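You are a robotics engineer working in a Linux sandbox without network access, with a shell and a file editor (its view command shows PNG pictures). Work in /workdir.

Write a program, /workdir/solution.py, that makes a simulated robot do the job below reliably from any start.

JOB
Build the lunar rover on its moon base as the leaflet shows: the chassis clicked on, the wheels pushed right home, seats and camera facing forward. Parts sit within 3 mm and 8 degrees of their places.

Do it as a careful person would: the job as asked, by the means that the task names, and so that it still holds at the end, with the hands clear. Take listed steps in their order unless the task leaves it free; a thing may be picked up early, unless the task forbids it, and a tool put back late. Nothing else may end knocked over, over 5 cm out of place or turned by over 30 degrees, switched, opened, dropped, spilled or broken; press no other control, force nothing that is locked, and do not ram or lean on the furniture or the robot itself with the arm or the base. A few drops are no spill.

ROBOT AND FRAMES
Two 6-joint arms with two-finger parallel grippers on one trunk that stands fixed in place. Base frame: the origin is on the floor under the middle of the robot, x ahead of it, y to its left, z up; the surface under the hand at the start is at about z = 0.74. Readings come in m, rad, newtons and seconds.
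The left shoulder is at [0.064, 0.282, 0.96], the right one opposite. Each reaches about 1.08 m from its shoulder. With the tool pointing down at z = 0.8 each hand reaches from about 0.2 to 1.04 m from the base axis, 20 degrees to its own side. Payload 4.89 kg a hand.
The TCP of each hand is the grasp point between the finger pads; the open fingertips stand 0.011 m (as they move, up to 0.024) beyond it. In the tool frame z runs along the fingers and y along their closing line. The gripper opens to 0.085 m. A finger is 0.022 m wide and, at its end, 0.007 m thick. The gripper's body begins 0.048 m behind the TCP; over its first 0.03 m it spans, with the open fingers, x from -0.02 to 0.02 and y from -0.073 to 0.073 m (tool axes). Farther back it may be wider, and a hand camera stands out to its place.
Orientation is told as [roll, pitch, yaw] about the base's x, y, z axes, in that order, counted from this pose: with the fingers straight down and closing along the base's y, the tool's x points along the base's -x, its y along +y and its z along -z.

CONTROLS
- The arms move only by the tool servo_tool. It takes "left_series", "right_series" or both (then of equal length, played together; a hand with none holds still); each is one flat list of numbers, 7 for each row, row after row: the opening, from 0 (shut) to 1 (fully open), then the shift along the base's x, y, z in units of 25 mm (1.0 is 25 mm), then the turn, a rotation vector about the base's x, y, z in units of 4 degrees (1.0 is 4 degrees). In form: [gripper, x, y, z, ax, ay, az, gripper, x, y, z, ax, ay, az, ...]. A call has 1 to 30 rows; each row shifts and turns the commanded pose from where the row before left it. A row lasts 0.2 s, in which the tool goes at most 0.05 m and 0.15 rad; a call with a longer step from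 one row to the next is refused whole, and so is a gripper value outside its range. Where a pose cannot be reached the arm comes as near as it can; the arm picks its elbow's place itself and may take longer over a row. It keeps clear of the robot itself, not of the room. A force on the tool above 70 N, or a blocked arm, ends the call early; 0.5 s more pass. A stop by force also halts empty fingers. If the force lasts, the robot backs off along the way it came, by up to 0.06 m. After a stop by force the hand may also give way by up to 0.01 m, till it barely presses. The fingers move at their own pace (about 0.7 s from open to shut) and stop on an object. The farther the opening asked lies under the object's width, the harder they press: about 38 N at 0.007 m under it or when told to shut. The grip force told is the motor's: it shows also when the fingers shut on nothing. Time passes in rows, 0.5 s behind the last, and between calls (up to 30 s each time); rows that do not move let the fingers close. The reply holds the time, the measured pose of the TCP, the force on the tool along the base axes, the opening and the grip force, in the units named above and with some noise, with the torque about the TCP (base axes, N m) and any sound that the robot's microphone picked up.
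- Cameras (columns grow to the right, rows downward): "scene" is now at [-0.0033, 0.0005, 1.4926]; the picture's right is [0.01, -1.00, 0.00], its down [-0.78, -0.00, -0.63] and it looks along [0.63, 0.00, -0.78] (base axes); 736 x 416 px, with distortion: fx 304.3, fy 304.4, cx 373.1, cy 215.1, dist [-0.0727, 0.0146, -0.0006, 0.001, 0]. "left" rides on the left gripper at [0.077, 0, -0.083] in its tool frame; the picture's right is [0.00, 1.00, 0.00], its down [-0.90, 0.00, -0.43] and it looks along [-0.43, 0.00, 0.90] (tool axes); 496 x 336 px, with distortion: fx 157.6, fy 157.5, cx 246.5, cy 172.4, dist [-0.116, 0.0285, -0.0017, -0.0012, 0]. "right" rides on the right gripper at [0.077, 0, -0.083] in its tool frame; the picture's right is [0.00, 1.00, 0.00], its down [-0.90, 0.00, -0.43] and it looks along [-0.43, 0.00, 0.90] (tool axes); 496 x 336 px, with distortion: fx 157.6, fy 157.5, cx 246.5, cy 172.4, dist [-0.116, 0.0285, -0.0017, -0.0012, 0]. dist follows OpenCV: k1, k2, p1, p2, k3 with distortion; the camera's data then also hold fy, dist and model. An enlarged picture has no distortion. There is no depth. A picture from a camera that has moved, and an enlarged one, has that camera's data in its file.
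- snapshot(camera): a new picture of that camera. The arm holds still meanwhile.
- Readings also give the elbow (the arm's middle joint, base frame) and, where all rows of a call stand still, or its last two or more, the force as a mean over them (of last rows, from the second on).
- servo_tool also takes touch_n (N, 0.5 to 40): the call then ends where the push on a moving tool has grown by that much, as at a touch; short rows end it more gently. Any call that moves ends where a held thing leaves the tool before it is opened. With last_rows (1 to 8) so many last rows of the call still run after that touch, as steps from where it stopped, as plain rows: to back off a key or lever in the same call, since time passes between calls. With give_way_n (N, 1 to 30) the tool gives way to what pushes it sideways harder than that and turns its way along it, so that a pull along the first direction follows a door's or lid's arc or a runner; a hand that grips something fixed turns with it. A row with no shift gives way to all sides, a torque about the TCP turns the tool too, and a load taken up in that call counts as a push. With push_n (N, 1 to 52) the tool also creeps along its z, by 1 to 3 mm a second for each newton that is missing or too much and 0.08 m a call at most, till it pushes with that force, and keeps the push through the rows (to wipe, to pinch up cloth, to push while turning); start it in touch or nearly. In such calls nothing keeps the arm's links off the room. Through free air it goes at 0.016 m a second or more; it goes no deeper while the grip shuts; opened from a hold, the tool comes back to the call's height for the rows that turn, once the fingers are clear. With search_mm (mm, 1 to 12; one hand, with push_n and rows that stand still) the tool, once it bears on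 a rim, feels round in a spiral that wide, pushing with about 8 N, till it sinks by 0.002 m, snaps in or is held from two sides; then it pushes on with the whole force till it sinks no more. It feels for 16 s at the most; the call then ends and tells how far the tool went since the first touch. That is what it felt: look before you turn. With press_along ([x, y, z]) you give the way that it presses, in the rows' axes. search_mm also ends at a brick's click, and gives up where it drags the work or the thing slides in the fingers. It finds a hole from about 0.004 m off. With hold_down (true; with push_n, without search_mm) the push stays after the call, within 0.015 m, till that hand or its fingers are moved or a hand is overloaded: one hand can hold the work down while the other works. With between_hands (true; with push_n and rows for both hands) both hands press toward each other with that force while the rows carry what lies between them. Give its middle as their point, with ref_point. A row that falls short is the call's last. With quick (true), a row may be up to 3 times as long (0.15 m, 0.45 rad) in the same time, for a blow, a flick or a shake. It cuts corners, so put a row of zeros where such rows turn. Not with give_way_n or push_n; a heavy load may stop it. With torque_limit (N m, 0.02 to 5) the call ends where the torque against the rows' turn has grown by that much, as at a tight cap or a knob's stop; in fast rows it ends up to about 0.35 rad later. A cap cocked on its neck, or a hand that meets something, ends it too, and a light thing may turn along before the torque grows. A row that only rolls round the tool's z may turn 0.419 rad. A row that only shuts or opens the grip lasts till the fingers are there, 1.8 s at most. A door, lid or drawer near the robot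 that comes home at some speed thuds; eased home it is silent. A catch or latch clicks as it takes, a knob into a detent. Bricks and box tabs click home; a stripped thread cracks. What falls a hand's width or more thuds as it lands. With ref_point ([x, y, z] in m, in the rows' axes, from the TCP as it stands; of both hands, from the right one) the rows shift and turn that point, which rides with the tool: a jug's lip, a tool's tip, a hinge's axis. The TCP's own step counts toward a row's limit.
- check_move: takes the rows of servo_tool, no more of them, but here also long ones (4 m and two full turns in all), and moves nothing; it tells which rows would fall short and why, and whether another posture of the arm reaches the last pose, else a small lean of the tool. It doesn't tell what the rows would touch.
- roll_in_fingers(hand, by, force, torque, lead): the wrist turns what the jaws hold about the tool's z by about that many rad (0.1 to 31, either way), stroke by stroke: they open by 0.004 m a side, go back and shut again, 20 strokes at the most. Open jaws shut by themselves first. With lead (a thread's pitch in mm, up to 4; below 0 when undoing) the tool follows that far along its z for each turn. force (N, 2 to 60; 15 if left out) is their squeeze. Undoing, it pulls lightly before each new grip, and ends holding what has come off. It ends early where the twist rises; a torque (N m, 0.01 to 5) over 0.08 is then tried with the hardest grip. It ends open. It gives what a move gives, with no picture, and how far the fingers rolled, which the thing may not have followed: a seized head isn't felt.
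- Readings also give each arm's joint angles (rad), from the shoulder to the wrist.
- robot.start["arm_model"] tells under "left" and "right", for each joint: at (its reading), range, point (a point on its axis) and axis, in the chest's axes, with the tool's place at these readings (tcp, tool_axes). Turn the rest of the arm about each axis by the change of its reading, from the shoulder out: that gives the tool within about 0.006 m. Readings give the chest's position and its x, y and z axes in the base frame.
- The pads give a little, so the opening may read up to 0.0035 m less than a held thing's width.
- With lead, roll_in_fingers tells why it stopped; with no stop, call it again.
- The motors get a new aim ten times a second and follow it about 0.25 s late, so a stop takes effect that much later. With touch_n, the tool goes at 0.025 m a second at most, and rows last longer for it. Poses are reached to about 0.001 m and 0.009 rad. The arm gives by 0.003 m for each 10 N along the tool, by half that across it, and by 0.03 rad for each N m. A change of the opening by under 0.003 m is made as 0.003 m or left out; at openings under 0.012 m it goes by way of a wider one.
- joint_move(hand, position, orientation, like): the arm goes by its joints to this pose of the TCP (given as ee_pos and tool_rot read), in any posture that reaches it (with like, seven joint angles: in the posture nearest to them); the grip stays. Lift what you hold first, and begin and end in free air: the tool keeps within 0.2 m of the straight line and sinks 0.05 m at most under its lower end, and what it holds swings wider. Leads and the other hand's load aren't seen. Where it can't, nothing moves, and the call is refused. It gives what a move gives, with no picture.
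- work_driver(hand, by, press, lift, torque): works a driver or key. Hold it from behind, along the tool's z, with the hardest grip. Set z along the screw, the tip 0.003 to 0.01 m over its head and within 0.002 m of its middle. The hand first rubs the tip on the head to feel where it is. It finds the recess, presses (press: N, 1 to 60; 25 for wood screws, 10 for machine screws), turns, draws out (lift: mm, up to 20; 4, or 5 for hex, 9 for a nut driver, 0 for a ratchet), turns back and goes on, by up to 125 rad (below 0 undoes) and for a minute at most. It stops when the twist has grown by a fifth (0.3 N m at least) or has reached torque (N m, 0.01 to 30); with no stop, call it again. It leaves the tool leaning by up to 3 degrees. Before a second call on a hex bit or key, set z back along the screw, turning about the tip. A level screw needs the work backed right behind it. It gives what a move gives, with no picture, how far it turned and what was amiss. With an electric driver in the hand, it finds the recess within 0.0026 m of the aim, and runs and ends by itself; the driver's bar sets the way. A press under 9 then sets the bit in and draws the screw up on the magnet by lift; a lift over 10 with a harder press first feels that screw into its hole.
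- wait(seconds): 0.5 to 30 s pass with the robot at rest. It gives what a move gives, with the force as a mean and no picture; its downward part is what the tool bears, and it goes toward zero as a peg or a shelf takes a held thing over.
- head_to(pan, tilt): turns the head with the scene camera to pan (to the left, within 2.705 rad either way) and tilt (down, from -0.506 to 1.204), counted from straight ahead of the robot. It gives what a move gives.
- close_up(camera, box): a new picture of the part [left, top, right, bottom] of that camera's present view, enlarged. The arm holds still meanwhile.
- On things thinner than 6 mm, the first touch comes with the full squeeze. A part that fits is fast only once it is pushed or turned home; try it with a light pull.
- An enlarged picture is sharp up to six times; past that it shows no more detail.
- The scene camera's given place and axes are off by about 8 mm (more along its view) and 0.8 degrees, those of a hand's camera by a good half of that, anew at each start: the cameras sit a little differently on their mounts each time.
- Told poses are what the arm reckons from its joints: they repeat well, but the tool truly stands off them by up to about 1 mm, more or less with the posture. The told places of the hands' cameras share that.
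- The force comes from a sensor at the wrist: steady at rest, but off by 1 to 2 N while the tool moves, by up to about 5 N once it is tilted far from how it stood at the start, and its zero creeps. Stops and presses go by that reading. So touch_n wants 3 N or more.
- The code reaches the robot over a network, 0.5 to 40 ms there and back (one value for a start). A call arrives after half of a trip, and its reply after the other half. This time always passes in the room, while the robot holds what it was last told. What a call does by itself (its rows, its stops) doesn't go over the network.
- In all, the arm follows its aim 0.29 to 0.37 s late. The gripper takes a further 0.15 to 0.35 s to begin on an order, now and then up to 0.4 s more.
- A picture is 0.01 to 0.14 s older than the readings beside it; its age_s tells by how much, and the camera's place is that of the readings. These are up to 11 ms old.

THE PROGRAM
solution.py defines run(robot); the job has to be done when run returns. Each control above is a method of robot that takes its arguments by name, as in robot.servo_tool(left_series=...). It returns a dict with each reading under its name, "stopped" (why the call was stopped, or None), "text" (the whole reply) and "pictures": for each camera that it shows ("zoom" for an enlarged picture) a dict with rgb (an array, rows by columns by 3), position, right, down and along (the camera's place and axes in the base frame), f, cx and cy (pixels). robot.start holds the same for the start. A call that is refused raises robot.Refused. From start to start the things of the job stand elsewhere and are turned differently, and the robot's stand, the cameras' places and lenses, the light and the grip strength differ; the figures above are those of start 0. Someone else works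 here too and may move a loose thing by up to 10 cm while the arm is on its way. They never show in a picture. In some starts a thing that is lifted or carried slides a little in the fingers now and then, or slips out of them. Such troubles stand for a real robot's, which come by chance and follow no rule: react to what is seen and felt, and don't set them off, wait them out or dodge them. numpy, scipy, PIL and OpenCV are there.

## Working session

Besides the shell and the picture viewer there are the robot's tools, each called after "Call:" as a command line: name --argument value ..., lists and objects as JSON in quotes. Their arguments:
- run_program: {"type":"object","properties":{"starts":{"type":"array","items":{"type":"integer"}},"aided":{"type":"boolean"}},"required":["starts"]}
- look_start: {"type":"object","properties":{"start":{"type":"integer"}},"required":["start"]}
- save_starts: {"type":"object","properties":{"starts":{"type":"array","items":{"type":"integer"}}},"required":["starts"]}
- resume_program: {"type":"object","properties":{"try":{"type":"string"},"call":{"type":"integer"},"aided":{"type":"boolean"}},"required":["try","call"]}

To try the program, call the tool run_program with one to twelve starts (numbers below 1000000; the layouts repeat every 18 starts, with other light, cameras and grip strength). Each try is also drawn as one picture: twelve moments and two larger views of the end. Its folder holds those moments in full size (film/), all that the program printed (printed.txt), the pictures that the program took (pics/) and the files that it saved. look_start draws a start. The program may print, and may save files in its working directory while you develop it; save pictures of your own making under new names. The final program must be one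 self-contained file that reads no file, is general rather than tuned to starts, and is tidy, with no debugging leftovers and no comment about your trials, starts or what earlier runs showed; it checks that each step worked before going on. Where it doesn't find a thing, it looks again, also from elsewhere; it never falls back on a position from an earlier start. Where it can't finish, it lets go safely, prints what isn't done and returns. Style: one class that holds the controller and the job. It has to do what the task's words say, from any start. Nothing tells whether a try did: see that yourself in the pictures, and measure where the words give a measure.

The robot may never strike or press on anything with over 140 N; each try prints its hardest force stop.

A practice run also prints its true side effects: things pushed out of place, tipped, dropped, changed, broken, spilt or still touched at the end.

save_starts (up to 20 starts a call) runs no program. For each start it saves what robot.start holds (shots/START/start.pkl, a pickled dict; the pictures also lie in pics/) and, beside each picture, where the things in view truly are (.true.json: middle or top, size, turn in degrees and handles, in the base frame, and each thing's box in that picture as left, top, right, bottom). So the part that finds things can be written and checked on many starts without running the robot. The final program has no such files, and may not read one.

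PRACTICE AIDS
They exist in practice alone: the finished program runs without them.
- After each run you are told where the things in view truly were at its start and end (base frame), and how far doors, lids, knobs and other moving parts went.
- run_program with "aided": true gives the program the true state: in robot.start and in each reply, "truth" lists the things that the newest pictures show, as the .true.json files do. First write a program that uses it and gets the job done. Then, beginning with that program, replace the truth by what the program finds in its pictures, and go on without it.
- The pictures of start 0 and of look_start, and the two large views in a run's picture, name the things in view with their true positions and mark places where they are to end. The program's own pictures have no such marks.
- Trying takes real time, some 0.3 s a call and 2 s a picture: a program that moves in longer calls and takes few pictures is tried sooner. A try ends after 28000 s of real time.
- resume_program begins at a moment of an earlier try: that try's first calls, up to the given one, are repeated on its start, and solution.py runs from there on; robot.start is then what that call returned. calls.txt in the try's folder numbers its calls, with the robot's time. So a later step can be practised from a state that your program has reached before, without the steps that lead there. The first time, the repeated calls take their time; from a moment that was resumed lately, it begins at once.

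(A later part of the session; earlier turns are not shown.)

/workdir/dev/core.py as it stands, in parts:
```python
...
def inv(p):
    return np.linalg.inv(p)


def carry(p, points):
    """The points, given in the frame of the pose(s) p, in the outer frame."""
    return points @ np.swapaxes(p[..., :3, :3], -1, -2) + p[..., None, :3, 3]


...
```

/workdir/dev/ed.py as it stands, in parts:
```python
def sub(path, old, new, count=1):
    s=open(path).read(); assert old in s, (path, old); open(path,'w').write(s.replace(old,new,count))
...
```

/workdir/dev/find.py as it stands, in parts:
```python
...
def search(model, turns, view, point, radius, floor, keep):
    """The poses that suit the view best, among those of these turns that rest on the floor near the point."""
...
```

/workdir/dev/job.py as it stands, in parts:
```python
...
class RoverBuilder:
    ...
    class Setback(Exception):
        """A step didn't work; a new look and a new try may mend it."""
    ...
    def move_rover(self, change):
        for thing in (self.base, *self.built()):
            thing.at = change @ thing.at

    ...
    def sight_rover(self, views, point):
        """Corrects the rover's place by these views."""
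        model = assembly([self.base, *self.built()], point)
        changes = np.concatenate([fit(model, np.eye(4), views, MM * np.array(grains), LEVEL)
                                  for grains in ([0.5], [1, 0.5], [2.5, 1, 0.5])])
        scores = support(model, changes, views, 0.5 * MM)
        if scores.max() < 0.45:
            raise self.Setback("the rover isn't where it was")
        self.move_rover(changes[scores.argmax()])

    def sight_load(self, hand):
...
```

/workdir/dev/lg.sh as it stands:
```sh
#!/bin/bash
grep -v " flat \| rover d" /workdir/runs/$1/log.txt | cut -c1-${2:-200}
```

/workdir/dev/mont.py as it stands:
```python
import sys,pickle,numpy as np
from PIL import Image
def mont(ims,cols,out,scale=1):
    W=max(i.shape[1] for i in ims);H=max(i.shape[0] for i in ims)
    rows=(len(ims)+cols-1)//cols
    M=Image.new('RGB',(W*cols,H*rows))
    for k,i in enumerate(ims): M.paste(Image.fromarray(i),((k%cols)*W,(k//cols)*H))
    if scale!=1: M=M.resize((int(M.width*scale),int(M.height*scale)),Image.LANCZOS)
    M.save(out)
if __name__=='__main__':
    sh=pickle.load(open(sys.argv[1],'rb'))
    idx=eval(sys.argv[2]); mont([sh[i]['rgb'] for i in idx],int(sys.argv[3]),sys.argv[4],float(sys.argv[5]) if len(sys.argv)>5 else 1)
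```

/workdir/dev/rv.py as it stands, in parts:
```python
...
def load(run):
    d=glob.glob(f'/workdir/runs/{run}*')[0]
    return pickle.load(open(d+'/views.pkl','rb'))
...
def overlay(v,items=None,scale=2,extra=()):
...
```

```bash
cd /workdir/dev; ./lg.sh 026_start118 200 | head -70
```

```text
   0 #  0 will drop {'dish', 'chest', 'seat', 'camera'}
  25 # 29 calib left [-1.15  0.59 13.94] err [-1.1 -0.3  0. ]
  38 # 42 calib right [-2.54  0.19  4.45] err [-0.2 -0.4  0. ]
  78 # 42 spot () 39s chassis[771 249] wheel[ 597 -276] wheel[ 599 -376] wheel[ 536 -277] wheel[ 538 -377] seat[605 273] seat[549 302] console[541 245] chest[624 310] camera[582 121] battery[487 207] 
  78 # 42 STEP chassis
  94 # 48  locate chassis n2 m0.70 lead0.17 T1 [766.39 245.06 760.2 ] err [ 0.4 -0.9  0.4] 3.0s
  94 # 48  plan chassis side1 ax1 c1.5 tilt 1/0 0.3s
  97 # 53  realign d[-0.1  0.1  0. ] s0.81 err [ 0.4 -0.7  0. ]
 101 # 58  realign d[0.1 0.1 0. ] s0.72 err [0.5 0.4 0. ]
 102 # 59  took chassis w55.9 f18.5
 110 # 64  held d[ 0.2 -0.   0.2] r-0.0 sup 0.72/0.75/0.81 err [-0.5 -1.4 -0.1]
 114 # 68  held d[-0.   0.1 -0. ] r0.0 sup 0.70/0.70/0.81 err [-0.9 -0.7  0.1]
 116 # 70   contact 4.5 [-0.3 -0.7  8.3] F [-0.3  0.   0.9]
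 120 # 71   contact 6.5 [-5.385387351596937e-07, 4.4395875580364095e-06, -0.9999999999899992] 1 [-0.4 -0.5  8.2] F [-0.5  0.4  7.2]
 123 # 74  held d[-0.1  0.  -0.1] r-0.0 sup 0.71/0.71/0.81 err [-0.8 -0.4  0.2]
 126 # 76   contact 4.5 [-2.2  0.1  8.5] F [-0.  -0.2  0.3]
 129 # 77   contact 6.5 [-5.384897897606606e-07, 4.43959349502436e-06, -0.999999999989999] 1 [-2.2 -0.1  8.4] F [-0.   0.7  6.5]
 131 # 80  held d[-0.1  0.  -0.1] r-0.0 sup 0.71/0.71/0.82 err [-0.6 -0.9 -0.1]
 134 # 82   contact 4.5 [1.8 0.6 8.6] F [-0.7  0.1  0.2]
 138 # 83   contact 6.5 [-5.399115220470711e-07, 4.439420818428897e-06, -0.9999999999899986] 1 [1.7 0.5 8.5] F [-1.3  1.3  6.5]
 140 # 86  held d[-0.   0.1 -0. ] r-0.0 sup 0.73/0.74/0.82 err [-0.7 -1.2  0.2]
 143 # 90   contact 4.5 [0.2 2.5 8.6] F [ 0.1 -0.4  1. ]
 147 # 91   contact 6.5 [-5.378483969738193e-07, 4.439671244203985e-06, -0.9999999999899981] 1 [-0.2  2.4  8.5] F [-0.5  0.6  5.7]
 149 # 94  held d[-0.1  0.  -0.1] r0.0 sup 0.70/0.70/0.82 err [-1.1 -1.3  0.1]
 153 # 98   contact 4.5 [ 0.  -2.   8.7] F [-0.3  0.9  0.6]
 156 # 99   contact 6.5 [-5.370543230435089e-07, 4.439767371027377e-06, -0.999999999989998] 1 [ 0.4 -1.8  8.6] F [-1.2  0.9  6.9]
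 158 #102  held d[-0. -0. -0.] r0.0 sup 0.69/0.70/0.81 err [-0.6 -0.2  0.2]
 160 #104   contact 4.5 [-2.1  2.6  8.8] F [ 0.  -0.7  0.8]
 163 #105   contact 6.5 [-5.378828240823593e-07, 4.439667073362174e-06, -0.999999999989998] 1 [-1.6  2.4  8.5] F [-1.5  1.   6.2]
 165 #108  held d[-0.   0.1 -0. ] r0.0 sup 0.70/0.72/0.83 err [-0.5 -0.7 -0.5]
 168 #111   contact 4.5 [ 2.  -2.2  8.3] F [-0.5  0.3  0.4]
 171 #112   contact 6.5 [-5.389680935680108e-07, 4.439535454172512e-06, -0.999999999989998] 1 [ 2.  -1.9  8.3] F [-1.6  0.4  6.4]
 173 #115  held d[-0.1  0.  -0.1] r-0.0 sup 0.71/0.71/0.83 err [-1.1 -0.6 -0.3]
 176 #118   contact 4.5 [-2.5 -1.9  8.7] F [-0.4 -0.2  0.2]
 180 #119   contact 6.5 [-5.367385047436873e-07, 4.439805562439035e-06, -0.9999999999899978] 1 [-2.3 -2.   8.4] F [-1.4  0.4  6.8]
 182 #122  held d[-0.1  0.  -0.1] r-0.0 sup 0.70/0.70/0.82 err [-0.5 -0.7 -0.3]
 185 #124   contact 4.5 [2.2 1.6 9. ] F [-0.  -0.4  0. ]
 189 #125   contact 6.5 [-5.387021335783597e-07, 4.4395677341400254e-06, -0.9999999999899976] 1 [2.5 2.2 8.7] F [-1.  -0.3  6.9]
 191 #128  held d[ 0. -0.  0.] r-0.0 sup 0.68/0.69/0.82 err [-0.1 -1.  -0.1]
 193 #130   contact 4.5 [-3.9 -0.4  8.6] F [ 0.1 -0.2 -0.1]
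 196 #131   contact 6.5 [-5.389097725431445e-07, 4.439542534067735e-06, -0.9999999999899974] 1 [-3.9 -0.3  8.4] F [ 0.2 -1.2  6.8]
 199 #134  held d[-0.   0.1 -0. ] r-0.0 sup 0.70/0.71/0.81 err [-0.6 -0.7 -0.4]
 203 #137   contact 4.5 [3.4 0.7 8.8] F [-0.1  0.   0.2]
 206 #138   contact 6.5 [-5.42413627269175e-07, 4.439115802915233e-06, -0.9999999999899974] 1 [3.8 0.6 8.6] F [-0.2  0.3  4.3]
 207 #139 SETBACK Setback("the chassis doesn't go home") sup 0.863153443265031 ['build', 'push_on']
 213 #143   contact 4 [ -12.3 -164.7  -39.8] F [-1.   0.8  0.6]
 226 #161 spot () 0s chassis[ 679 -185] wheel[ 597 -276] wheel[ 599 -376] wheel[ 536 -277] wheel[ 538 -377] seat[605 273] seat[549 302] console[541 245] chest[624 310] camera[582 121] battery[487 207]
 226 #161 STEP chassis
 236 #167  locate chassis n2 m0.76 lead0.20 T1 [ 680.11 -183.87  759.55] err [ 0.1 -0.9 -0.2] 5.2s
 244 #173  locate wheel n2 m0.65 lead0.31 T90 [ 594.53 -273.72  772.58] err [-0.5 -0.7  0.6] 2.5s
 251 #179  locate mast n2 m0.63 lead0.40 T0 [ 528.   -195.86  783.89] err [ 0.  -0.9  0.1] 1.5s
 251 #179  plan chassis side-1 ax1 c2.2 tilt 1/0 0.0s
 254 #182  realign d[0.1 0.1 0. ] s0.90 err [ 0.3 -0.7  0. ]
 257 #187  realign d[0.3 0.1 0.1] s0.87 err [ 0.6 -0.6  0.1]
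 259 #188  took chassis w55.9 f18.2
 263 #191  held d[-0. -0. -0.] r-0.0 sup 0.81/0.81/0.83 err [ 1.  -0.4 -0.1]
 267 #195  held d[-0.1 -0.  -0. ] r-0.0 sup 0.80/0.80/0.83 err [ 0.5 -0.5 -0.2]
 271 #197   contact 4.5 [0.1 0.1 1. ] F [ 0.1 -1.3  1.3]
 275 #198   contact 6.5 [-2.981637012605272e-07, 2.2160976560071526e-06, -0.9999999999974999] 1 [0.2 0.1 0.7] F [-0.7 -2.   6.5]
 279 #204  in_place chassis n1 True [0.81 0.84 0.84 0.84 0.84 0.55]
 282 #208   contact 5 [-8.1 -0.4 12.1] F [ 0.3 -0.1  1.5]
 285 #209    > ['heard: snap']
 285 #209   contact 30 [-7.7 -0.4 10.4] F [-8.3 -3.  29.8]
 286 #212 STEP front left wheel
 294 #216  locate wheel n2 m0.66 lead0.29 T91 [ 534.73 -274.47  772.3 ] err [-0.3 -0.5  0.3] 2.8s
 300 #216  plan wheel side-1 ax1 c-0.4 tilt 0/0 5.8s
 303 #219  realign d[0.9 0.3 0.1] s0.67 err [ 0.3 -0.5  0.1]
 307 #224  realign d[0.9 0.2 0.2] s0.74 err [ 2.2  0.2 -0.8]
 308 #225  took wheel w47.4 f17.9
 311 #228  held d[0.  0.1 0. ] r-0.0 sup 0.83/0.83/0.88 err [-0.9  0.9 -0.2]
```

```bash
cd /workdir/dev; python - <<'E'
from rv import *
V=load('026_start118')
print([v['call'] for v in V][:40])
for v in V:
    if v['call'] in (45,46,47,48,53,58,63,64,165,166,167,182):
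        ch=[(k,np.degrees(np.arctan2(at[1,0],at[0,0])).round(1)) for k,at,_ in v['things'] if k in('chassis','base')]
        tr=[(t['name'],{k:t[k] for k in t if k not in('name','box')}) for t in v['truth'] if 'chassis' in t['name'] or t['name'].endswith('base')]
        print(v['call'],ch,tr)
E
```

```text
[19, 23, 25, 28, 29, 33, 35, 37, 41, 42, 46, 48, 53, 58, 63, 64, 67, 68, 73, 74, 79, 80, 85, 86, 93, 94, 101, 102, 107, 108, 114, 115, 121, 122, 127, 128, 133, 134, 165, 167]
46 [('base', np.float64(7.7)), ('chassis', np.float64(-157.0))] [('moon base', {'centre': [0.665, -0.02, 0.772], 'size': [0.25, 0.17, 0.048], 'yaw': 7.0, 'tilt': 0, 'foot_top_z': [0.748, 0.796]}), ('rover chassis', {'centre': [0.766, 0.246, 0.76], 'size': [0.2, 0.105, 0.024], 'yaw': -158.0, 'tilt': 0, 'foot_top_z': [0.748, 0.772]})]
48 [('base', np.float64(7.7)), ('chassis', np.float64(-157.0))] [('moon base', {'centre': [0.665, -0.02, 0.772], 'size': [0.25, 0.17, 0.048], 'yaw': 7.0, 'tilt': 0, 'foot_top_z': [0.748, 0.796]}), ('rover chassis', {'centre': [0.766, 0.246, 0.76], 'size': [0.2, 0.105, 0.024], 'yaw': -158.0, 'tilt': 0, 'foot_top_z': [0.748, 0.772]})]
53 [('base', np.float64(7.7)), ('chassis', np.float64(-157.8))] [('moon base', {'centre': [0.665, -0.02, 0.772], 'size': [0.25, 0.17, 0.048], 'yaw': 7.0, 'tilt': 0, 'foot_top_z': [0.748, 0.796]}), ('rover chassis', {'centre': [0.766, 0.246, 0.76], 'size': [0.2, 0.105, 0.024], 'yaw': -158.0, 'tilt': 0, 'foot_top_z': [0.748, 0.772]})]
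58 [('base', np.float64(7.7)), ('chassis', np.float64(-157.8))] [('moon base', {'centre': [0.665, -0.02, 0.772], 'size': [0.25, 0.17, 0.048], 'yaw': 7.0, 'tilt': 0, 'foot_top_z': [0.748, 0.796]}), ('rover chassis', {'centre': [0.766, 0.245, 0.76], 'size': [0.2, 0.105, 0.024], 'yaw': -158.0, 'tilt': 0, 'foot_top_z': [0.748, 0.772]})]
63 [('base', np.float64(7.7))] [('moon base', {'centre': [0.665, -0.02, 0.772], 'size': [0.25, 0.17, 0.048], 'yaw': 7.0, 'tilt': 0, 'foot_top_z': [0.748, 0.796]}), ('rover chassis', {'centre': [0.665, -0.02, 0.852], 'size': [0.2, 0.105, 0.024], 'yaw': 8.0, 'tilt': 0, 'foot_top_z': [0.84, 0.864]})]
64 [('base', np.float64(7.7))] [('moon base', {'centre': [0.665, -0.02, 0.772], 'size': [0.25, 0.17, 0.048], 'yaw': 7.0, 'tilt': 0, 'foot_top_z': [0.748, 0.796]}), ('rover chassis', {'centre': [0.665, -0.02, 0.852], 'size': [0.2, 0.105, 0.024], 'yaw': 8.0, 'tilt': 0, 'foot_top_z': [0.84, 0.864]})]
165 [('base', np.float64(7.7)), ('chassis', np.float64(7.0))] [('moon base', {'centre': [0.665, -0.02, 0.772], 'size': [0.25, 0.17, 0.048], 'yaw': 7.0, 'tilt': 0, 'foot_top_z': [0.748, 0.796]}), ('rover chassis', {'centre': [0.68, -0.183, 0.76], 'size': [0.2, 0.105, 0.024], 'yaw': 7.0, 'tilt': 0, 'foot_top_z': [0.748, 0.772]})]
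167 [('base', np.float64(7.7)), ('chassis', np.float64(7.0))] [('moon base', {'centre': [0.665, -0.02, 0.772], 'size': [0.25, 0.17, 0.048], 'yaw': 7.0, 'tilt': 0, 'foot_top_z': [0.748, 0.796]}), ('rover chassis', {'centre': [0.68, -0.183, 0.76], 'size': [0.2, 0.105, 0.024], 'yaw': 7.0, 'tilt': 0, 'foot_top_z': [0.748, 0.772]})]
182 [('base', np.float64(7.7)), ('chassis', np.float64(7.6))] [('moon base', {'centre': [0.665, -0.02, 0.772], 'size': [0.25, 0.17, 0.048], 'yaw': 7.0, 'tilt': 0, 'foot_top_z': [0.748, 0.796]}), ('rover chassis', {'centre': [0.68, -0.183, 0.76], 'size': [0.2, 0.105, 0.024], 'yaw': 7.0, 'tilt': 0, 'foot_top_z': [0.748, 0.772]})]
```

```bash
cd /workdir/dev; grep "rover d" ../runs/026_start118/log.txt | head -16; python rv.py 026_start118 67,68,194,195 1.5; python - <<'E'
from rv import *
V=load('026_start118')
for v in V:
    if v['load']=='chassis':
        at=v['tool']@v['held']; b=[a for k,a,_ in v['things'] if k=='base'][0]
        tr={t['name']:(t['centre'],t['yaw'],t['tilt']) for t in v['truth'] if 'chassis' in t['name'] or t['name'].endswith('base')}
        r=inv(b)@at
        print(v['call'],np.degrees(np.arctan2(b[1,0],b[0,0])).round(2),np.degrees(Rotation.from_matrix(r[:3,:3]).as_rotvec()).round(2),(r[:3,3]*1e3).round(1),list(tr.values()))
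E
```

```text
 110 # 64  rover d[6.1 1.1] yaw-0.74 sup 0.96 err [5.9 0.7 0. ]
 114 # 68  rover d[ 0.  -0.2] yaw-0.02 sup 0.91 err [6.  0.5 0. ]
 123 # 74  rover d[-0.   0.2] yaw-0.00 sup 0.89 err [6.  0.7 0. ]
 131 # 80  rover d[ 0.  -0.2] yaw0.02 sup 0.85 err [6.  0.5 0. ]
 140 # 86  rover d[-0.  0.] yaw-0.03 sup 0.86 err [6.  0.5 0. ]
 149 # 94  rover d[ 0. -0.] yaw-0.01 sup 0.90 err [6.  0.5 0. ]
 158 #102  rover d[-0.   0.1] yaw0.01 sup 0.89 err [6.  0.7 0. ]
 165 #108  rover d[ 0.  -0.3] yaw0.01 sup 0.92 err [6.  0.3 0. ]
 174 #115  rover d[-0.   0.3] yaw-0.03 sup 0.93 err [6.  0.6 0. ]
 183 #122  rover d[-0.  0.] yaw0.03 sup 0.86 err [6.  0.6 0. ]
 191 #128  rover d[0.6 0.1] yaw0.00 sup 0.91 err [6.6 0.6 0. ]
 199 #134  rover d[ 0.  -0.2] yaw0.05 sup 0.86 err [6.6 0.4 0. ]
 263 #191  rover d[0.3 0.2] yaw0.03 sup 0.96 err [ 0.1 -0.1  0. ]
 267 #195  rover d[ 0. -0.] yaw-0.04 sup 0.89 err [ 0.1 -0.2  0. ]
 279 #204  rover d[0.1 0.4] yaw-0.05 sup 0.84 err [0.2 0.2 0. ]
 312 #228  rover d[-1.2  0.3] yaw0.01 sup 0.84 err [-1.   0.5  0. ]
63 7.67 [ 0.17 -0.06  0.14] [-0.6 -0.9 92.1] [([0.665, -0.02, 0.772], 7.0, 0), ([0.665, -0.02, 0.852], 8.0, 0)]
64 7.67 [ 0.16 -0.07  0.13] [-0.7 -0.9 92.1] [([0.665, -0.02, 0.772], 7.0, 0), ([0.665, -0.02, 0.852], 8.0, 0)]
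67 6.94 [ 0.16 -0.09 -0.08] [-1.  -1.1 52. ] [([0.665, -0.02, 0.772], 7.0, 0), ([0.671, -0.02, 0.812], 7.0, 0)]
68 6.94 [ 0.15 -0.1  -0.07] [-0.8 -1.1 52. ] [([0.665, -0.02, 0.772], 7.0, 0), ([0.671, -0.02, 0.812], 7.0, 0)]
73 6.92 [ 0.15 -0.08 -0.03] [-0.8 -0.7 49.1] [([0.665, -0.02, 0.772], 7.0, 0), ([0.671, -0.02, 0.809], 7.0, 0)]
74 6.92 [ 0.15 -0.1  -0.03] [-0.7 -0.7 49.2] [([0.665, -0.02, 0.772], 7.0, 0), ([0.671, -0.02, 0.809], 7.0, 0)]
79 6.92 [ 0.13 -0.18 -0.04] [-2.5 -0.2 48.8] [([0.665, -0.02, 0.772], 7.0, 0), ([0.669, -0.019, 0.809], 7.0, 0)]
80 6.92 [ 0.13 -0.18 -0.03] [-2.5 -0.2 48.7] [([0.665, -0.02, 0.772], 7.0, 0), ([0.669, -0.019, 0.809], 7.0, 0)]
85 6.93 [ 0.16  0.02 -0.04] [ 1.4  0.2 49.2] [([0.665, -0.02, 0.772], 7.0, 0), ([0.673, -0.018, 0.809], 7.0, 0)]
86 6.93 [ 0.17  0.02 -0.04] [ 1.4  0.3 49.2] [([0.665, -0.02, 0.772], 7.0, 0), ([0.673, -0.018, 0.809], 7.0, 0)]
93 6.91 [ 0.19 -0.24  0.03] [-0.7  2.3 49. ] [([0.665, -0.02, 0.772], 7.0, 0), ([0.671, -0.016, 0.809], 7.0, 0)]
94 6.91 [ 0.19 -0.24  0.02] [-0.6  2.3 49. ] [([0.665, -0.02, 0.772], 7.0, 0), ([0.671, -0.016, 0.809], 7.0, 0)]
101 6.9 [ 0.16 -0.26  0.  ] [ 0.3 -1.8 49.2] [([0.665, -0.02, 0.772], 7.0, 0), ([0.672, -0.021, 0.809], 7.0, 0)]
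102 6.9 [ 0.16 -0.26  0.01] [ 0.3 -1.8 49.3] [([0.665, -0.02, 0.772], 7.0, 0), ([0.672, -0.021, 0.809], 7.0, 0)]
107 6.91 [ 0.1  -0.18  0.02] [-3.1  2.1 48.5] [([0.665, -0.02, 0.772], 7.0, 0), ([0.668, -0.017, 0.809], 7.0, 0)]
108 6.91 [ 0.1  -0.18  0.01] [-3.1  2.2 48.5] [([0.665, -0.02, 0.772], 7.0, 0), ([0.668, -0.017, 0.809], 7.0, 0)]
114 6.92 [ 0.67 -0.04  0.07] [ 1.7 -1.9 48.6] [([0.665, -0.02, 0.772], 7.0, 0), ([0.674, -0.021, 0.809], 7.0, 1)]
115 6.92 [ 0.66 -0.05  0.07] [ 1.7 -1.9 48.6] [([0.665, -0.02, 0.772], 7.0, 0), ([0.674, -0.021, 0.809], 7.0, 1)]
121 6.89 [ 0.22 -0.35  0.1 ] [-3.6 -1.7 48.6] [([0.665, -0.02, 0.772], 7.0, 0), ([0.668, -0.021, 0.809], 7.0, 0)]
122 6.89 [ 0.21 -0.35  0.09] [-3.5 -1.7 48.6] [([0.665, -0.02, 0.772], 7.0, 0), ([0.668, -0.021, 0.809], 7.0, 0)]
127 6.92 [ 0.6  -0.76  0.04] [ 2.4  2.3 49. ] [([0.665, -0.02, 0.772], 7.0, 0), ([0.673, -0.016, 0.809], 7.0, 0)]
128 6.92 [ 0.6  -0.76  0.03] [ 2.3  2.3 49. ] [([0.665, -0.02, 0.772], 7.0, 0), ([0.673, -0.016, 0.809], 7.0, 0)]
133 6.92 [-0.38 -0.59  0.06] [-4.1  0.2 48.6] [([0.665, -0.02, 0.772], 7.0, 0), ([0.668, -0.019, 0.809], 7.0, 1)]
134 6.92 [-0.38 -0.58  0.06] [-4.1  0.2 48.6] [([0.665, -0.02, 0.772], 7.0, 0), ([0.668, -0.019, 0.809], 7.0, 1)]
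190 7.67 [ 0.3   0.1  -0.08] [-0.8  0.1 91.9] [([0.665, -0.02, 0.772], 7.0, 0), ([0.663, -0.02, 0.852], 7.0, 0)]
191 7.67 [ 0.3   0.1  -0.08] [-0.8  0.1 91.9] [([0.665, -0.02, 0.772], 7.0, 0), ([0.663, -0.02, 0.852], 7.0, 0)]
194 7.7 [-0.17  0.18 -0.11] [-0.8 -0.3 51.8] [([0.665, -0.02, 0.772], 7.0, 0), ([0.664, -0.02, 0.812], 7.0, 0)]
195 7.7 [-0.18  0.18 -0.11] [-0.8 -0.4 51.8] [([0.665, -0.02, 0.772], 7.0, 0), ([0.664, -0.02, 0.812], 7.0, 0)]
```

View /tmp/o.png

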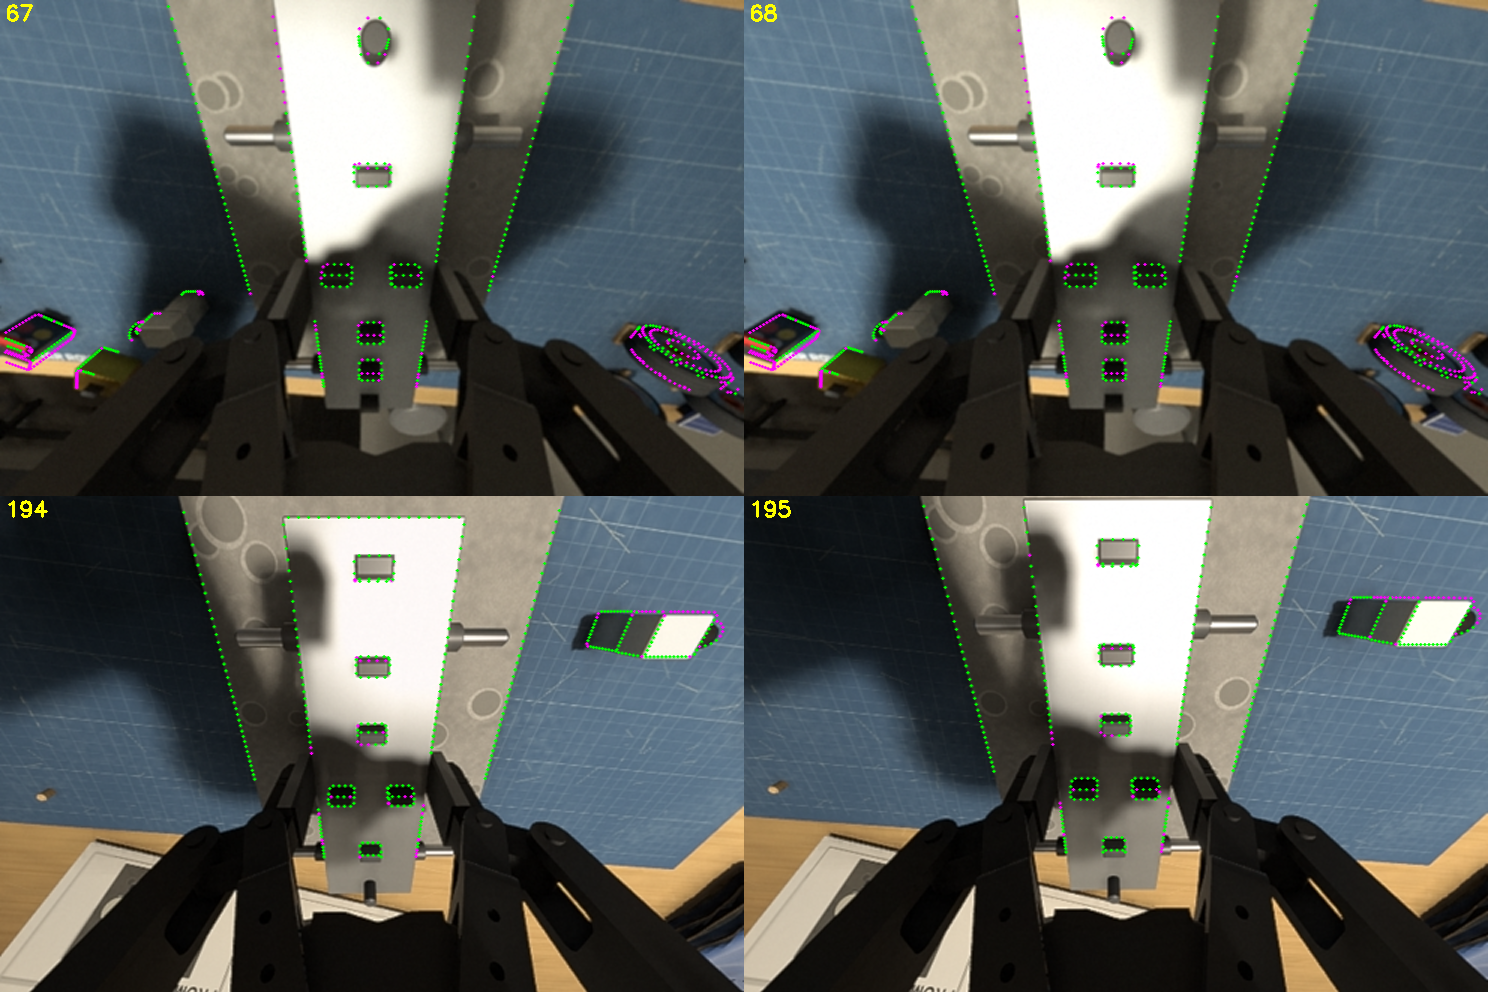

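```bash
cd /workdir/dev; python rv.py 026_start118 63,64,19,23,25,28 1.0; grep -h "calib" ../runs/02[456]*/log.txt | cut -c10-
```

```text
 calib left [1.36 0.1  5.86] err [ 0.4 -1.4  0. ]
 calib right [ 2.5   7.1  16.41] err [1. 0. 0.]
 calib left [-1.62 -0.95 -8.66] err [0.  0.5 0. ]
 calib right [-0.66  0.88 -1.37] err [-1.  -0.6  0. ]
 calib left [ 0.95  2.38 -1.02] err [-0.  -0.6  0. ]
 calib right [ 3.32 -0.06 -0.57] err [-0.9  1.4  0. ]
 calib left [-0.8   1.41 -9.05] err [-0.4 -0.4  0. ]
 calib right [-0.22 -0.26  0.37] err [ 0.4 -0.7  0. ]
 calib left [-0.34 -6.95 -3.94] err [0.1 0.3 0. ]
 calib right [ 1.58  0.35 -5.07] err [-0.1 -0.4  0. ]
 calib left [4.49 3.29 5.51] err [-0.9 -0.7  0. ]
 calib right [ -0.21  -0.71 -14.21] err [-0.2 -0.5  0. ]
 calib left [ 3.92  6.3  -2.11] err [-0.1 -1.1  0. ]
 calib right [-1.33  2.99 -0.24] err [ 0.8 -0.9  0. ]
 calib left [-4.11  2.77 -0.35] err [ 0.1 -0.3  0. ]
 calib right [-0.52  2.81  4.47] err [-0.7 -1.   0. ]
 calib left [ 1.36  4.23 -6.3 ] err [-1.5 -0.4  0. ]
 calib right [-7.59 -1.53 -3.51] err [-0.9 -0.1  0. ]
 calib left [-0.7   2.01  8.41] err [0.1 0.3 0. ]
 calib right [-0.32  0.01  1.9 ] err [-0.2  0.1  0. ]
 calib left [ 2.23  0.12 -0.78] err [0.2 0.2 0. ]
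 calib right [ 1.14  2.9  -3.18] err [1.2 0.2 0. ]
 calib left [-1.89  1.72 -3.05] err [ 0.3 -0.8  0. ]
 calib right [ 2.73  2.29 -1.59] err [ 1.6 -0.2  0. ]
 calib left [-1.15  0.59 13.94] err [-1.1 -0.3  0. ]
 calib right [-2.54  0.19  4.45] err [-0.2 -0.4  0. ]
 calib left [-1.84  3.48 -7.8 ] err [-0.   0.2  0. ]
 calib right [-3.95 -0.95 -5.14] err [0.1 0.2 0. ]
 calib left [-0.06 -1.17  4.4 ] err [-0.5  0.1  0. ]
 calib right [ 1.07  2.67 -6.1 ] err [-0.4  0.3  0. ]
 calib left [-1.87 -1.56  2.02] err [-0.8  0.1  0. ]
 calib right [-2.42 -0.63 -0.91] err [ 0.2 -1.   0. ]
 calib left [-4.36  1.73 -3.09] err [-0.4 -0.   0. ]
 calib right [ 2.72 -0.96  6.66] err [-0.1 -0.4  0. ]
 calib left [  3.29   0.81 -11.14] err [-0.1  0.5  0. ]
 calib right [4.26 0.4  6.4 ] err [-0.5  0.1  0. ]
```

View /tmp/o.png

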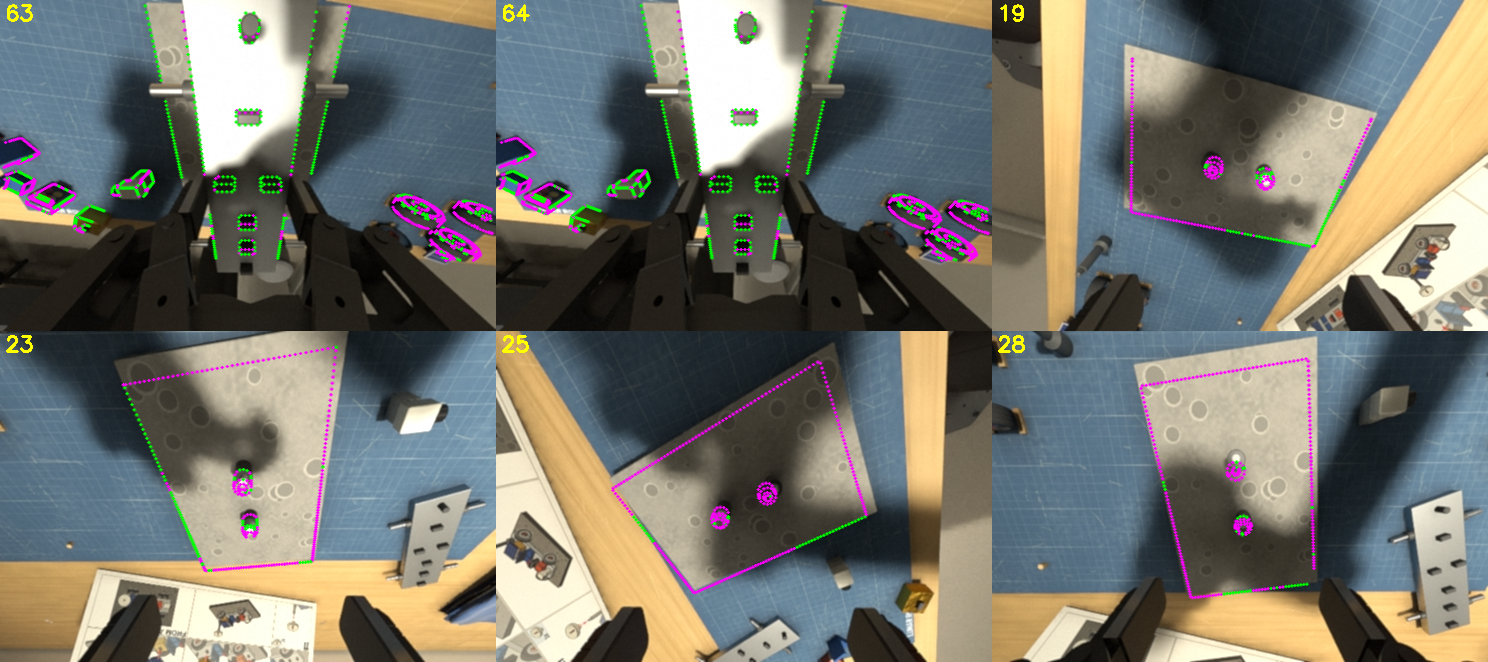

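```bash
cd /workdir/dev; cat > /tmp/e.py <<'E'
from ed import *
sub('job.py','''        if scores.max() < 0.45:
            raise self.Setback("the rover isn't where it was")
        self.move_rover(changes[scores.argmax()])''','''        if scores.max() < 0.45:
            raise self.Setback("the rover isn't where it was")
        moved = np.linalg.norm(carry(changes, point[None])[:, 0] - point, axis=1)
        self.move_rover(changes[np.argmax(scores - 12 * moved)])''')
E
cat ed.py; PYTHONPATH=. python /tmp/e.py; grep -h "rover d" ../runs/02[456]*/log.txt | python -c "
import sys,re,numpy as np
E=[];D=[]
for l in sys.stdin:
    d=[float(x) for x in re.search(r' d\[(.*?)\]',l).group(1).split()]
    m=re.search(r'err \[(.*?)\]',l)
    if m: e=[float(x) for x in m.group(1).split()][:2]; E.append(np.hypot(*e)); D.append(np.hypot(*d))
    if m and (np.hypot(*d)>2.5): print(l.strip())
print(np.percentile(E,[50,90,99]),np.percentile(D,[50,90,99]),len(E))
"; ./lg.sh 026_start122 170 | grep -B4 -A3 "SETBACK S" | grep -v contact | head -60
```

```text
def sub(path, old, new, count=1):
    s=open(path).read(); assert old in s, (path, old); open(path,'w').write(s.replace(old,new,count))
def between(path, start, end, new):
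    s=open(path).read(); a=s.index(start); b=s.index(end,a); open(path,'w').write(s[:a]+new+s[b:])
206 #121  rover d[2.1 2.5] yaw-0.73 sup 0.78 err [ 0.9 -0.3  0. ]
110 # 64  rover d[6.1 1.1] yaw-0.74 sup 0.96 err [5.9 0.7 0. ]
235 #172  rover d[-2.6 -0.7] yaw-0.59 sup 0.74 err [-0.2 -0.7  0. ]
[0.72801099 1.55402619 6.02079729] [0.31622777 0.9486833  1.93596839] 756
  79 # 44 STEP chassis
  93 # 50  locate chassis n2 m0.71 lead0.17 T0 [631.33 302.84 759.69] err [-0.7 -0.2 -0.1] 3.1s
  94 # 50  plan chassis side1 ax1 c1.2 tilt 0/0 0.3s
  97 # 53  realign d[-0.7  0.5  0. ] s0.08 err [59.6  6.4  0. ]
  97 # 53 SETBACK Setback("the chassis isn't where it was") sup 0.08499606423748307 ['build', 'take']
 110 # 69 spot () 3s chassis[569 296] wheel[ 506 -200] wheel[ 506 -301] wheel[ 445 -300] wheel[ 445 -199] seat[476 362] seat[507 415] console[479 282] chest[452 415] came
 110 # 69 STEP chassis
 118 # 75  locate chassis n2 m0.74 lead0.17 T0 [570.44 297.62 759.26] err [-0.6  0.6 -0.5] 3.2s
--
 388 #301  in_place left seat n1 True [0.85 0.86 0.86 0.86 0.86 0.29]
 388 #301 STEP right seat
 388 #301  plan seat side1 ax0 c2.0 tilt 25/0 0.1s
 391 #305  realign d[ 0.8 -0.3  0.2] s0.14 err [ 15.9 -18.2  12. ]
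 391 #305 SETBACK Setback("the seat isn't where it was") sup 0.14321629106959613 ['build', 'take']
 407 #320 spot () 4s seat[490 432] console[479 283] chest[452 417] camera[538 152] battery[474 157] roof[395  47] mast[ 593 -288] dish[ 541 -415] mem 389
 416 #327 STEP right seat
 422 #332  locate seat n2 m0.79 lead0.39 T91 [488.45 433.19 753.02] err [-0.6  0.2  1. ] 0.9s
--
 537 #415  realign d[ 0.2 -0.1  0. ] s0.86 err [-0.2  0.5 -0.4]
 541 #420  realign d[ 0.4  0.5 -0. ] s0.80 err [-0.  -0.3 -0.4]
 542 #421  took chest w35.9 f18.4
 544 #422 SETBACK-DROP chest 17 17 [581.52  55.23 851.89] in base [-55.66   0.25 103.89]
 546 #424 SETBACK Setback('the chest slipped out of the fingers') sup 0.801701924119405 ['build', 'push_on', 'travel', 'move', 'play']
 561 #438 spot () 4s chest camera[538 152] battery[474 157] roof[395  47] mast[ 593 -288] dish[ 541 -415] mem 399
 573 #444 STEP chest
 612 #460 spot ['chest'] 28s chest[623 -10] camera[538 152] battery[474 157] roof[395  47] mast[ 593 -288] dish[ 541 -415] mem 400
--
 836 #543 spot ['chest'] 32s chest[637 -11] camera[538 152] battery[471 157] roof[394  48] mast[ 593 -288] dish[ 542 -413] mem 406
 850 #549  locate chest n2 m0.60 lead0.25 T31 [584.17  57.2  813.98] err [3.2 3.2 4. ] 5.6s
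 851 #549  plan chest NONE 0.4s
 852 #549  plan chest NONE 1.2s
 852 #549 SETBACK Setback("the chest can't be gripped where it lies") sup 0.5735515704539464 ['build']
 870 #564 spot () 7s chest camera[538 152] battery[471 157] roof[394  48] mast[ 593 -288] dish[ 542 -413] mem 407
 882 #571 STEP chest
 943 #587 spot ['chest'] 52s chest[636 -33] camera[538 152] battery[471 157] roof[394  48] mast[ 593 -288] dish[ 542 -413] mem 410
--
 971 #593  locate chest n3 m0.51 lead0.08 T6 [585.79  50.26 810.69] err [ 4.8 -3.7  0.7] 9.6s
 971 #593  in_place chest n3 False [0.47 0.81 0.81 0.81 0.47 0.47]
 972 #593  plan chest side1 ax1 c5.6 tilt 9/15 1.1s
 978 #597  realign d[-0.2 -1.  -0.1] s0.21 err [ 5.3 -3.8  7.2]
 978 #597 SETBACK Setback("the chest isn't where it was") sup 0.21087880386466704 ['build', 'take']
 989 #611 spot () 0s chest[586  50] camera[538 152] battery[471 157] roof[394  48] mast[ 593 -288] dish[ 542 -413] mem 410
1000 #618 STEP chest
1017 #624  locate chest n2 m0.69 lead0.15 T0 [580.34  55.05 810.08] err [-0.7  1.1  0.1] 9.6s
--
1103 #647  realign d[0.3 0.4 0. ] s0.68 err [-0.9  0.4  0. ]
1106 #652  realign d[0.2 0.7 0. ] s0.61 err [-0.6  0.4  0.1]
1107 #653  took camera w19.9 f18.5
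1108 #654 SETBACK-DROP camera 5 19 [550.13 142.95 851.72] in base [-143.74  -31.96  103.72]
1109 #656 SETBACK Setback('the camera slipped out of the fingers') sup 0.6064774624783529 ['build', 'push_on', 'travel', 'move', 'play']
1127 #670 spot () 10s camera[522 170] battery[471 157] roof[394  48] mast[ 593 -288] dish[ 542 -413] mem 414
1141 #677 STEP camera
1150 #684  locate camera n2 m0.69 lead0.25 T91 [525.01 171.94 758.21] err [-0.1 -0.   0.2] 3.7s
--
1295 #797  realign d[ 0.2 -0.1  0. ] s0.75 err [ 0.4 -0.7  0. ]
1298 #802  realign d[-0.   0.2 -0. ] s0.56 err [ 0.4 -0.2  0. ]
1299 #803  took mast w12.0 f17.7
1300 #804 SETBACK-DROP mast 2 21 [ 593.42 -288.14  824.01] in base [287.71  12.73  76.01]
1301 #806 SETBACK Setback('the mast slipped out of the fingers') sup 0.5644203563924072 ['build', 'push_on', 'travel', 'move', 'play']
1313 #821 spot () 1s mast[ 593 -290] dish[ 542 -413] mem 418
```

```bash
cd /workdir/dev; ./lg.sh 026_start124 170 | grep -A60 "DROP battery" | grep -v "contact" | head -50
```

```text
 732 #551 SETBACK-DROP battery 23 29 [599.19   7.2  870.98] in base [ 27.26 -33.61 122.98]
 734 #553 SETBACK Setback('the battery slipped out of the fingers') sup 0.7373251670035581 ['build', 'push_on', 'travel', 'move', 'play']
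 749 #569 spot () 3s battery[425 -29] roof[ 535 -337] mast[ 472 -339] dish[ 618 -240] mem 368
 765 #579 STEP battery
 774 #588  locate battery n2 m0.89 lead0.07 T151 [425.26 -28.8  753.5 ] err [-0.7  0.3 -0.7] 1.1s
 774 #588  plan battery NONE 0.1s
 775 #588  plan battery NONE 0.5s
 775 #588  plan battery side-1 ax0 c8.2 tilt 52/45 0.1s
 777 #591  realign d[-0.2 -0.1 -0.1] s0.75 err [-0.9  0.3  0. ]
 780 #596  realign d[ 0.4 -0.6  0.5] s0.74 err [-0.8  0.1  0.2]
 781 #597  took battery w31.9 f18.0
 789 #603 STEP battery
 794 #608  locate battery n2 m0.86 lead0.11 T142 [ 497.16 -172.54  765.21] err [-0.9 -0.7  0. ] 1.1s
 794 #608  plan battery NONE 0.1s
 795 #608  plan battery NONE 0.7s
 795 #608  plan battery side-1 ax0 c0.9 tilt 22/30 0.6s
 798 #611  realign d[0.2 0.4 0.1] s0.75 err [-0.6 -0.3 -0.1]
 801 #616  realign d[0.3 1.6 0.6] s0.61 err [ 0.3  1.3 -0.5]
 802 #617  took battery w32.4 f17.5
 808 #623 STEP battery
 813 #629  locate battery n2 m0.88 lead0.11 T141 [ 498.38 -172.59  765.35] err [-0.6  0.3  0.2] 1.6s
 813 #629  plan battery NONE 0.2s
 814 #629  plan battery NONE 0.9s
 816 #629  plan battery side-1 ax0 c0.9 tilt 21/30 1.8s
 818 #633  realign d[0.2 0.3 0.1] s0.79 err [-0.3  0.5  0.1]
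 821 #638  realign d[0.1 0.1 0. ] s0.68 err [-0.5 -0.3  0.1]
 822 #639  took battery w31.9 f17.3
 827 #644 STEP battery
 832 #650  locate battery n2 m0.90 lead0.11 T143 [ 497.35 -172.33  765.12] err [-0.7 -0.5 -0.1] 1.9s
 832 #650  plan battery NONE 0.2s
 833 #650  plan battery NONE 1.0s
 834 #650  plan battery side-1 ax0 c0.9 tilt 23/30 1.2s
 837 #654  realign d[0.1 0.3 0.1] s0.75 err [-0.6 -0.1 -0.2]
 839 #659  realign d[0.1 0.6 0.2] s0.60 err [-0.6 -0.8  0. ]
 840 #660  took battery w31.9 f17.2
 845 #664 STEP battery
 851 #670  locate battery n2 m0.86 lead0.10 T144 [ 499.39 -172.13  764.79] err [-0.6 -0.3 -0.4] 2.8s
 852 #670  plan battery NONE 0.3s
 853 #670  plan battery NONE 1.1s
 854 #670  plan battery side-1 ax0 c1.0 tilt 24/30 1.2s
 858 #673  realign d[0.2 0.7 0.2] s0.82 err [-0.4  0.4 -0.3]
 861 #678  realign d[0.2 0.2 0.1] s0.62 err [ 0.5  0.5 -0.2]
 862 #679  took battery w32.4 f17.3
 866 #684 STEP battery
 873 #691  locate battery n2 m0.86 lead0.11 T140 [ 497.87 -172.77  765.81] err [-0.2  0.1  0.6] 2.9s
 873 #691  plan battery NONE 0.3s
 873 #691 SETBACK Setback("the battery can't be gripped where it lies") sup 0.8140874730348306 ['build']
 888 #705 spot () 5s battery roof[ 535 -337] mast[ 472 -339] dish[ 618 -240] mem 431
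 900 #712 STEP battery
 959 #727 spot ['battery'] 44s battery[557 -71] roof[ 535 -337] mast[ 472 -339] dish[ 618 -240] mem 433
```

```bash
cd /workdir/dev; ./lg.sh 026_start118 150 | grep -A200 "DROP dish" | grep -v "contact\|STEP" | head -16; echo; ./lg.sh 026_start120 150 | grep -A200 "DROP console" | grep -v "contact\|STEP" | head -32;  echo; ./lg.sh 026_start119 150 | grep -A200 "DROP wheel" | grep -v "contact\|STEP" | cut -c1-130 | head -24
```

```text
 979 #752 SETBACK-DROP dish 18 19 [753.04 -10.77 915.2 ] in base [ 88.59  -0.13 167.2 ]
 981 #754 SETBACK Setback('the dish slipped out of the fingers') sup 0.7057684830946062 ['build', 'push_on', 'travel', 'move', 'play']
 994 #768 spot () 5s dish mem 409
1069 #791 spot ['dish'] 45s dish[943 -32] mem 436
1081 #797  locate dish n2 m0.67 lead0.10 T93 [937.23  -6.55 746.19] err [ 182.2    7.5 -135.8] 1.0s
1081 #797  plan dish NONE 0.1s
1082 #797  plan dish NONE 0.2s
1082 #797  plan dish NONE 0.1s
1082 #797 SETBACK Setback("the dish can't be gripped where it lies") sup 0.8059053502748924 ['build']
1105 #813 spot () 8s dish mem 436
1180 #835 spot ['dish'] 51s dish[960 115] mem 439
1192 #841  locate dish n2 m0.74 lead0.24 T161 [962.72  72.62 741.7 ] err [ 207.7   86.6 -140.4] 2.0s
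1193 #841  plan dish NONE 0.2s
1193 #841  plan dish NONE 0.3s
1193 #841  plan dish NONE 0.2s
1193 #841 SETBACK Setback("the dish can't be gripped where it lies") sup 0.8912308117095541 ['build']

 795 #524 SETBACK-DROP console 21 28 [741.24 138.55 871.76] in base [ -1.6  -47.11 123.76]
 796 #525    > ['heard: thud']
 796 #526 SETBACK Setback('the console slipped out of the fingers') sup 0.7835111024000382 ['build', 'push_on', 'travel', 'move', 'play']
 810 #541 spot () 4s console chest[570 342] camera[651 246] battery[565 244] roof[689 -69] mast[ 538 -327] dish[ 836 -222] mem 383
 865 #564 spot ['console'] 33s console[738 136] chest[570 342] camera[651 246] battery[565 244] roof[689 -69] mast[ 538 -327] dish[ 836 -222] mem 385
 881 #568  locate console n2 m0.87 lead0.15 T0 [737.03 136.18 783.59] err [-0.2  0.1  0.6] 9.9s
 882 #568  plan console NONE 0.3s
 883 #568  plan console NONE 1.4s
 883 #568 SETBACK Setback("the console can't be gripped where it lies") sup 0.8193748744555305 ['build']
 901 #584 spot () 7s console chest[570 342] camera[651 246] battery[565 244] roof[689 -69] mast[ 538 -327] dish[ 836 -222] mem 386
 970 #608 spot ['console'] 40s console[643  96] chest[570 342] camera[651 246] battery[565 244] roof[689 -69] mast[ 538 -327] dish[ 836 -222] mem 389
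 989 #615  locate console n2 m0.62 lead0.14 T105 [666.    66.03 784.95] err [-70.9 -69.9   1.7] 6.4s
1038 #629 spot ['console'] 37s console[623 118] chest[570 342] camera[651 246] battery[565 244] roof[689 -69] mast[ 538 -327] dish[ 836 -222] mem 389
1056 #635  locate console n2 m0.50 lead0.02 T25 [643.82 107.28 774.82] err [-93.  -28.8  -8.1] 6.5s
1073 #637  locate console n3 m0.39 lead0.03 T101 [584.55 157.33 857.48] err [-152.2   21.3   74.6] 14.6s
1088 #639  locate console n4 m0.53 lead0.02 T158 [658.61  40.83 854.84] err [-78.3 -94.9  71.9] 10.7s
1120 #642  locate console n5 m0.54 lead0.03 T159 [658.68  40.64 855.04] err [-78.3 -95.1  72.1] 25.8s
1120 #642  plan console NONE 0.0s
1120 #642  plan console NONE 0.6s
1120 #642  plan console side-1 ax0 c4.4 tilt 32/45 0.3s
1128 #647  realign d[ 0.2 -0.1 -0. ] s0.26 err [-76.8 -97.7  74.7]
1128 #647 SETBACK Setback("the console isn't where it was") sup 0.2649919962598031 ['build', 'take']
1142 #662 spot () 0s console[659  41] chest[570 342] camera[651 246] battery[565 244] roof[689 -69] mast[ 538 -327] dish[ 836 -222] mem 399
1168 #675  locate console n2 m0.49 lead0.06 T163 [639.67  70.77 804.52] err [-97.3 -65.   21.6] 8.9s
1182 #677  locate console n3 m0.67 lead0.20 T80 [672.77  56.3  763.61] err [-64.3 -79.7 -19.2] 11.8s
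1183 #677  plan console NONE 0.1s
1183 #677  plan console NONE 0.8s
1183 #677  plan console NONE 0.1s
1184 #677  plan console NONE 0.1s
1184 #677  plan console NONE 0.2s
1184 #677  plan console NONE 0.1s
1184 #677 SETBACK Setback("the console can't be gripped where it lies") sup 0.7429369993853583 ['build']

 185 #115 SETBACK-DROP wheel 2 12 [ 657.02 -247.25  853.96] in base [196.44 -76.27 105.96]
 185 #116    > ['heard: thud']
 186 #117 SETBACK Setback('the wheel slipped out of the fingers') sup 0.6540506910543803 ['build', 'push_on', 'travel', 'move', 'p
 200 #131 spot () 5s wheel[ 597 -248] wheel[ 656 -349] wheel wheel[ 595 -349] seat[643 294] seat[583 294] console[585 385] chest[6
 214 #146  locate roof n2 m0.63 lead0.22 T18 [ 540.07 -239.68  751.8 ] err [-0.9  0.3 -0.3] 1.6s
 217 #146  plan wheel side-1 ax1 c-0.3 tilt 1/0 3.1s
 220 #149  realign d[0.5 0.  0.1] s0.67 err [0.4 0.9 0. ]
 223 #154  realign d[0.2 0.6 0. ] s0.74 err [0.5 0.4 0.1]
 224 #155  took wheel w47.7 f20.6
 227 #158  held d[-0. -0. -0.] r0.0 sup 0.83/0.84/0.91 err [ 0.4  0.4 -0.7]
 230 #162  held d[ 0.1 -0.   0.1] r0.0 sup 0.63/0.64/0.66 err [0.4 0.4 0.2]
 242 #169  in_place front left wheel n1 True [0.6  0.63 0.62 0.31 0.17 0.6 ]
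 248 #175  locate wheel n2 m0.59 lead0.21 T90 [ 656.91 -347.67  772.22] err [-0.1  1.3  0.2] 1.7s
 256 #183  locate wheel n2 m0.54 lead0.16 T90 [ 596.91 -347.54  772.56] err [-0.1  1.5  0.6] 1.7s
 258 #183  plan wheel side-1 ax1 c0.0 tilt 15/15 1.8s
 261 #187  realign d[ 0.5 -0.1  0.1] s0.63 err [0.6 1.  0.1]
 265 #192  realign d[0.3 0.6 0.1] s0.74 err [ 0.8  0.9 -0.8]
 266 #193  took wheel w47.7 f20.1
 270 #196  held d[-0.  0. -0.] r0.0 sup 0.82/0.81/0.82 err [ 0.6  0.7 -0.2]
 274 #200  held d[ 0.1 -0.   0. ] r-0.0 sup 0.70/0.69/0.70 err [ 1.   0.8 -0.7]
 290 #209  in_place front right wheel n1 True [0.67 0.67 0.67 0.44 0.33 0.67]
 298 #215  locate dish n2 m0.80 lead0.21 T1 [ 599.13 -438.35  763.22] err [0.1 0.7 0.3] 2.3s
 301 #215  plan wheel side-1 ax1 c-0.6 tilt 0/0 3.6s
 304 #218  realign d[ 0.5 -0.3  0.1] s0.71 err [0.6 0.8 0. ]
```

```bash
cd /workdir/dev; python - <<'E'
from rv import *
ims=[]
for run,calls in (('026_start118',(797,841)),('026_start120',(566,568,615,677))):
    V=load(run); cs=np.array([v['call'] for v in V])
    for c in calls:
        v=V[np.abs(cs-c).argmin()]; ims.append(overlay(v,scale=1)); print(v['call'],[k for k,_,_ in v['things']][:3])
mont(ims,3,'/tmp/o.png')
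E
```

```text
797 ['mat', 'base', 'leaflet']
841 ['mat', 'base', 'leaflet']
566 ['mat', 'base', 'leaflet']
568 ['mat', 'base', 'leaflet']
615 ['mat', 'base', 'leaflet']
677 ['mat', 'base', 'leaflet']
```

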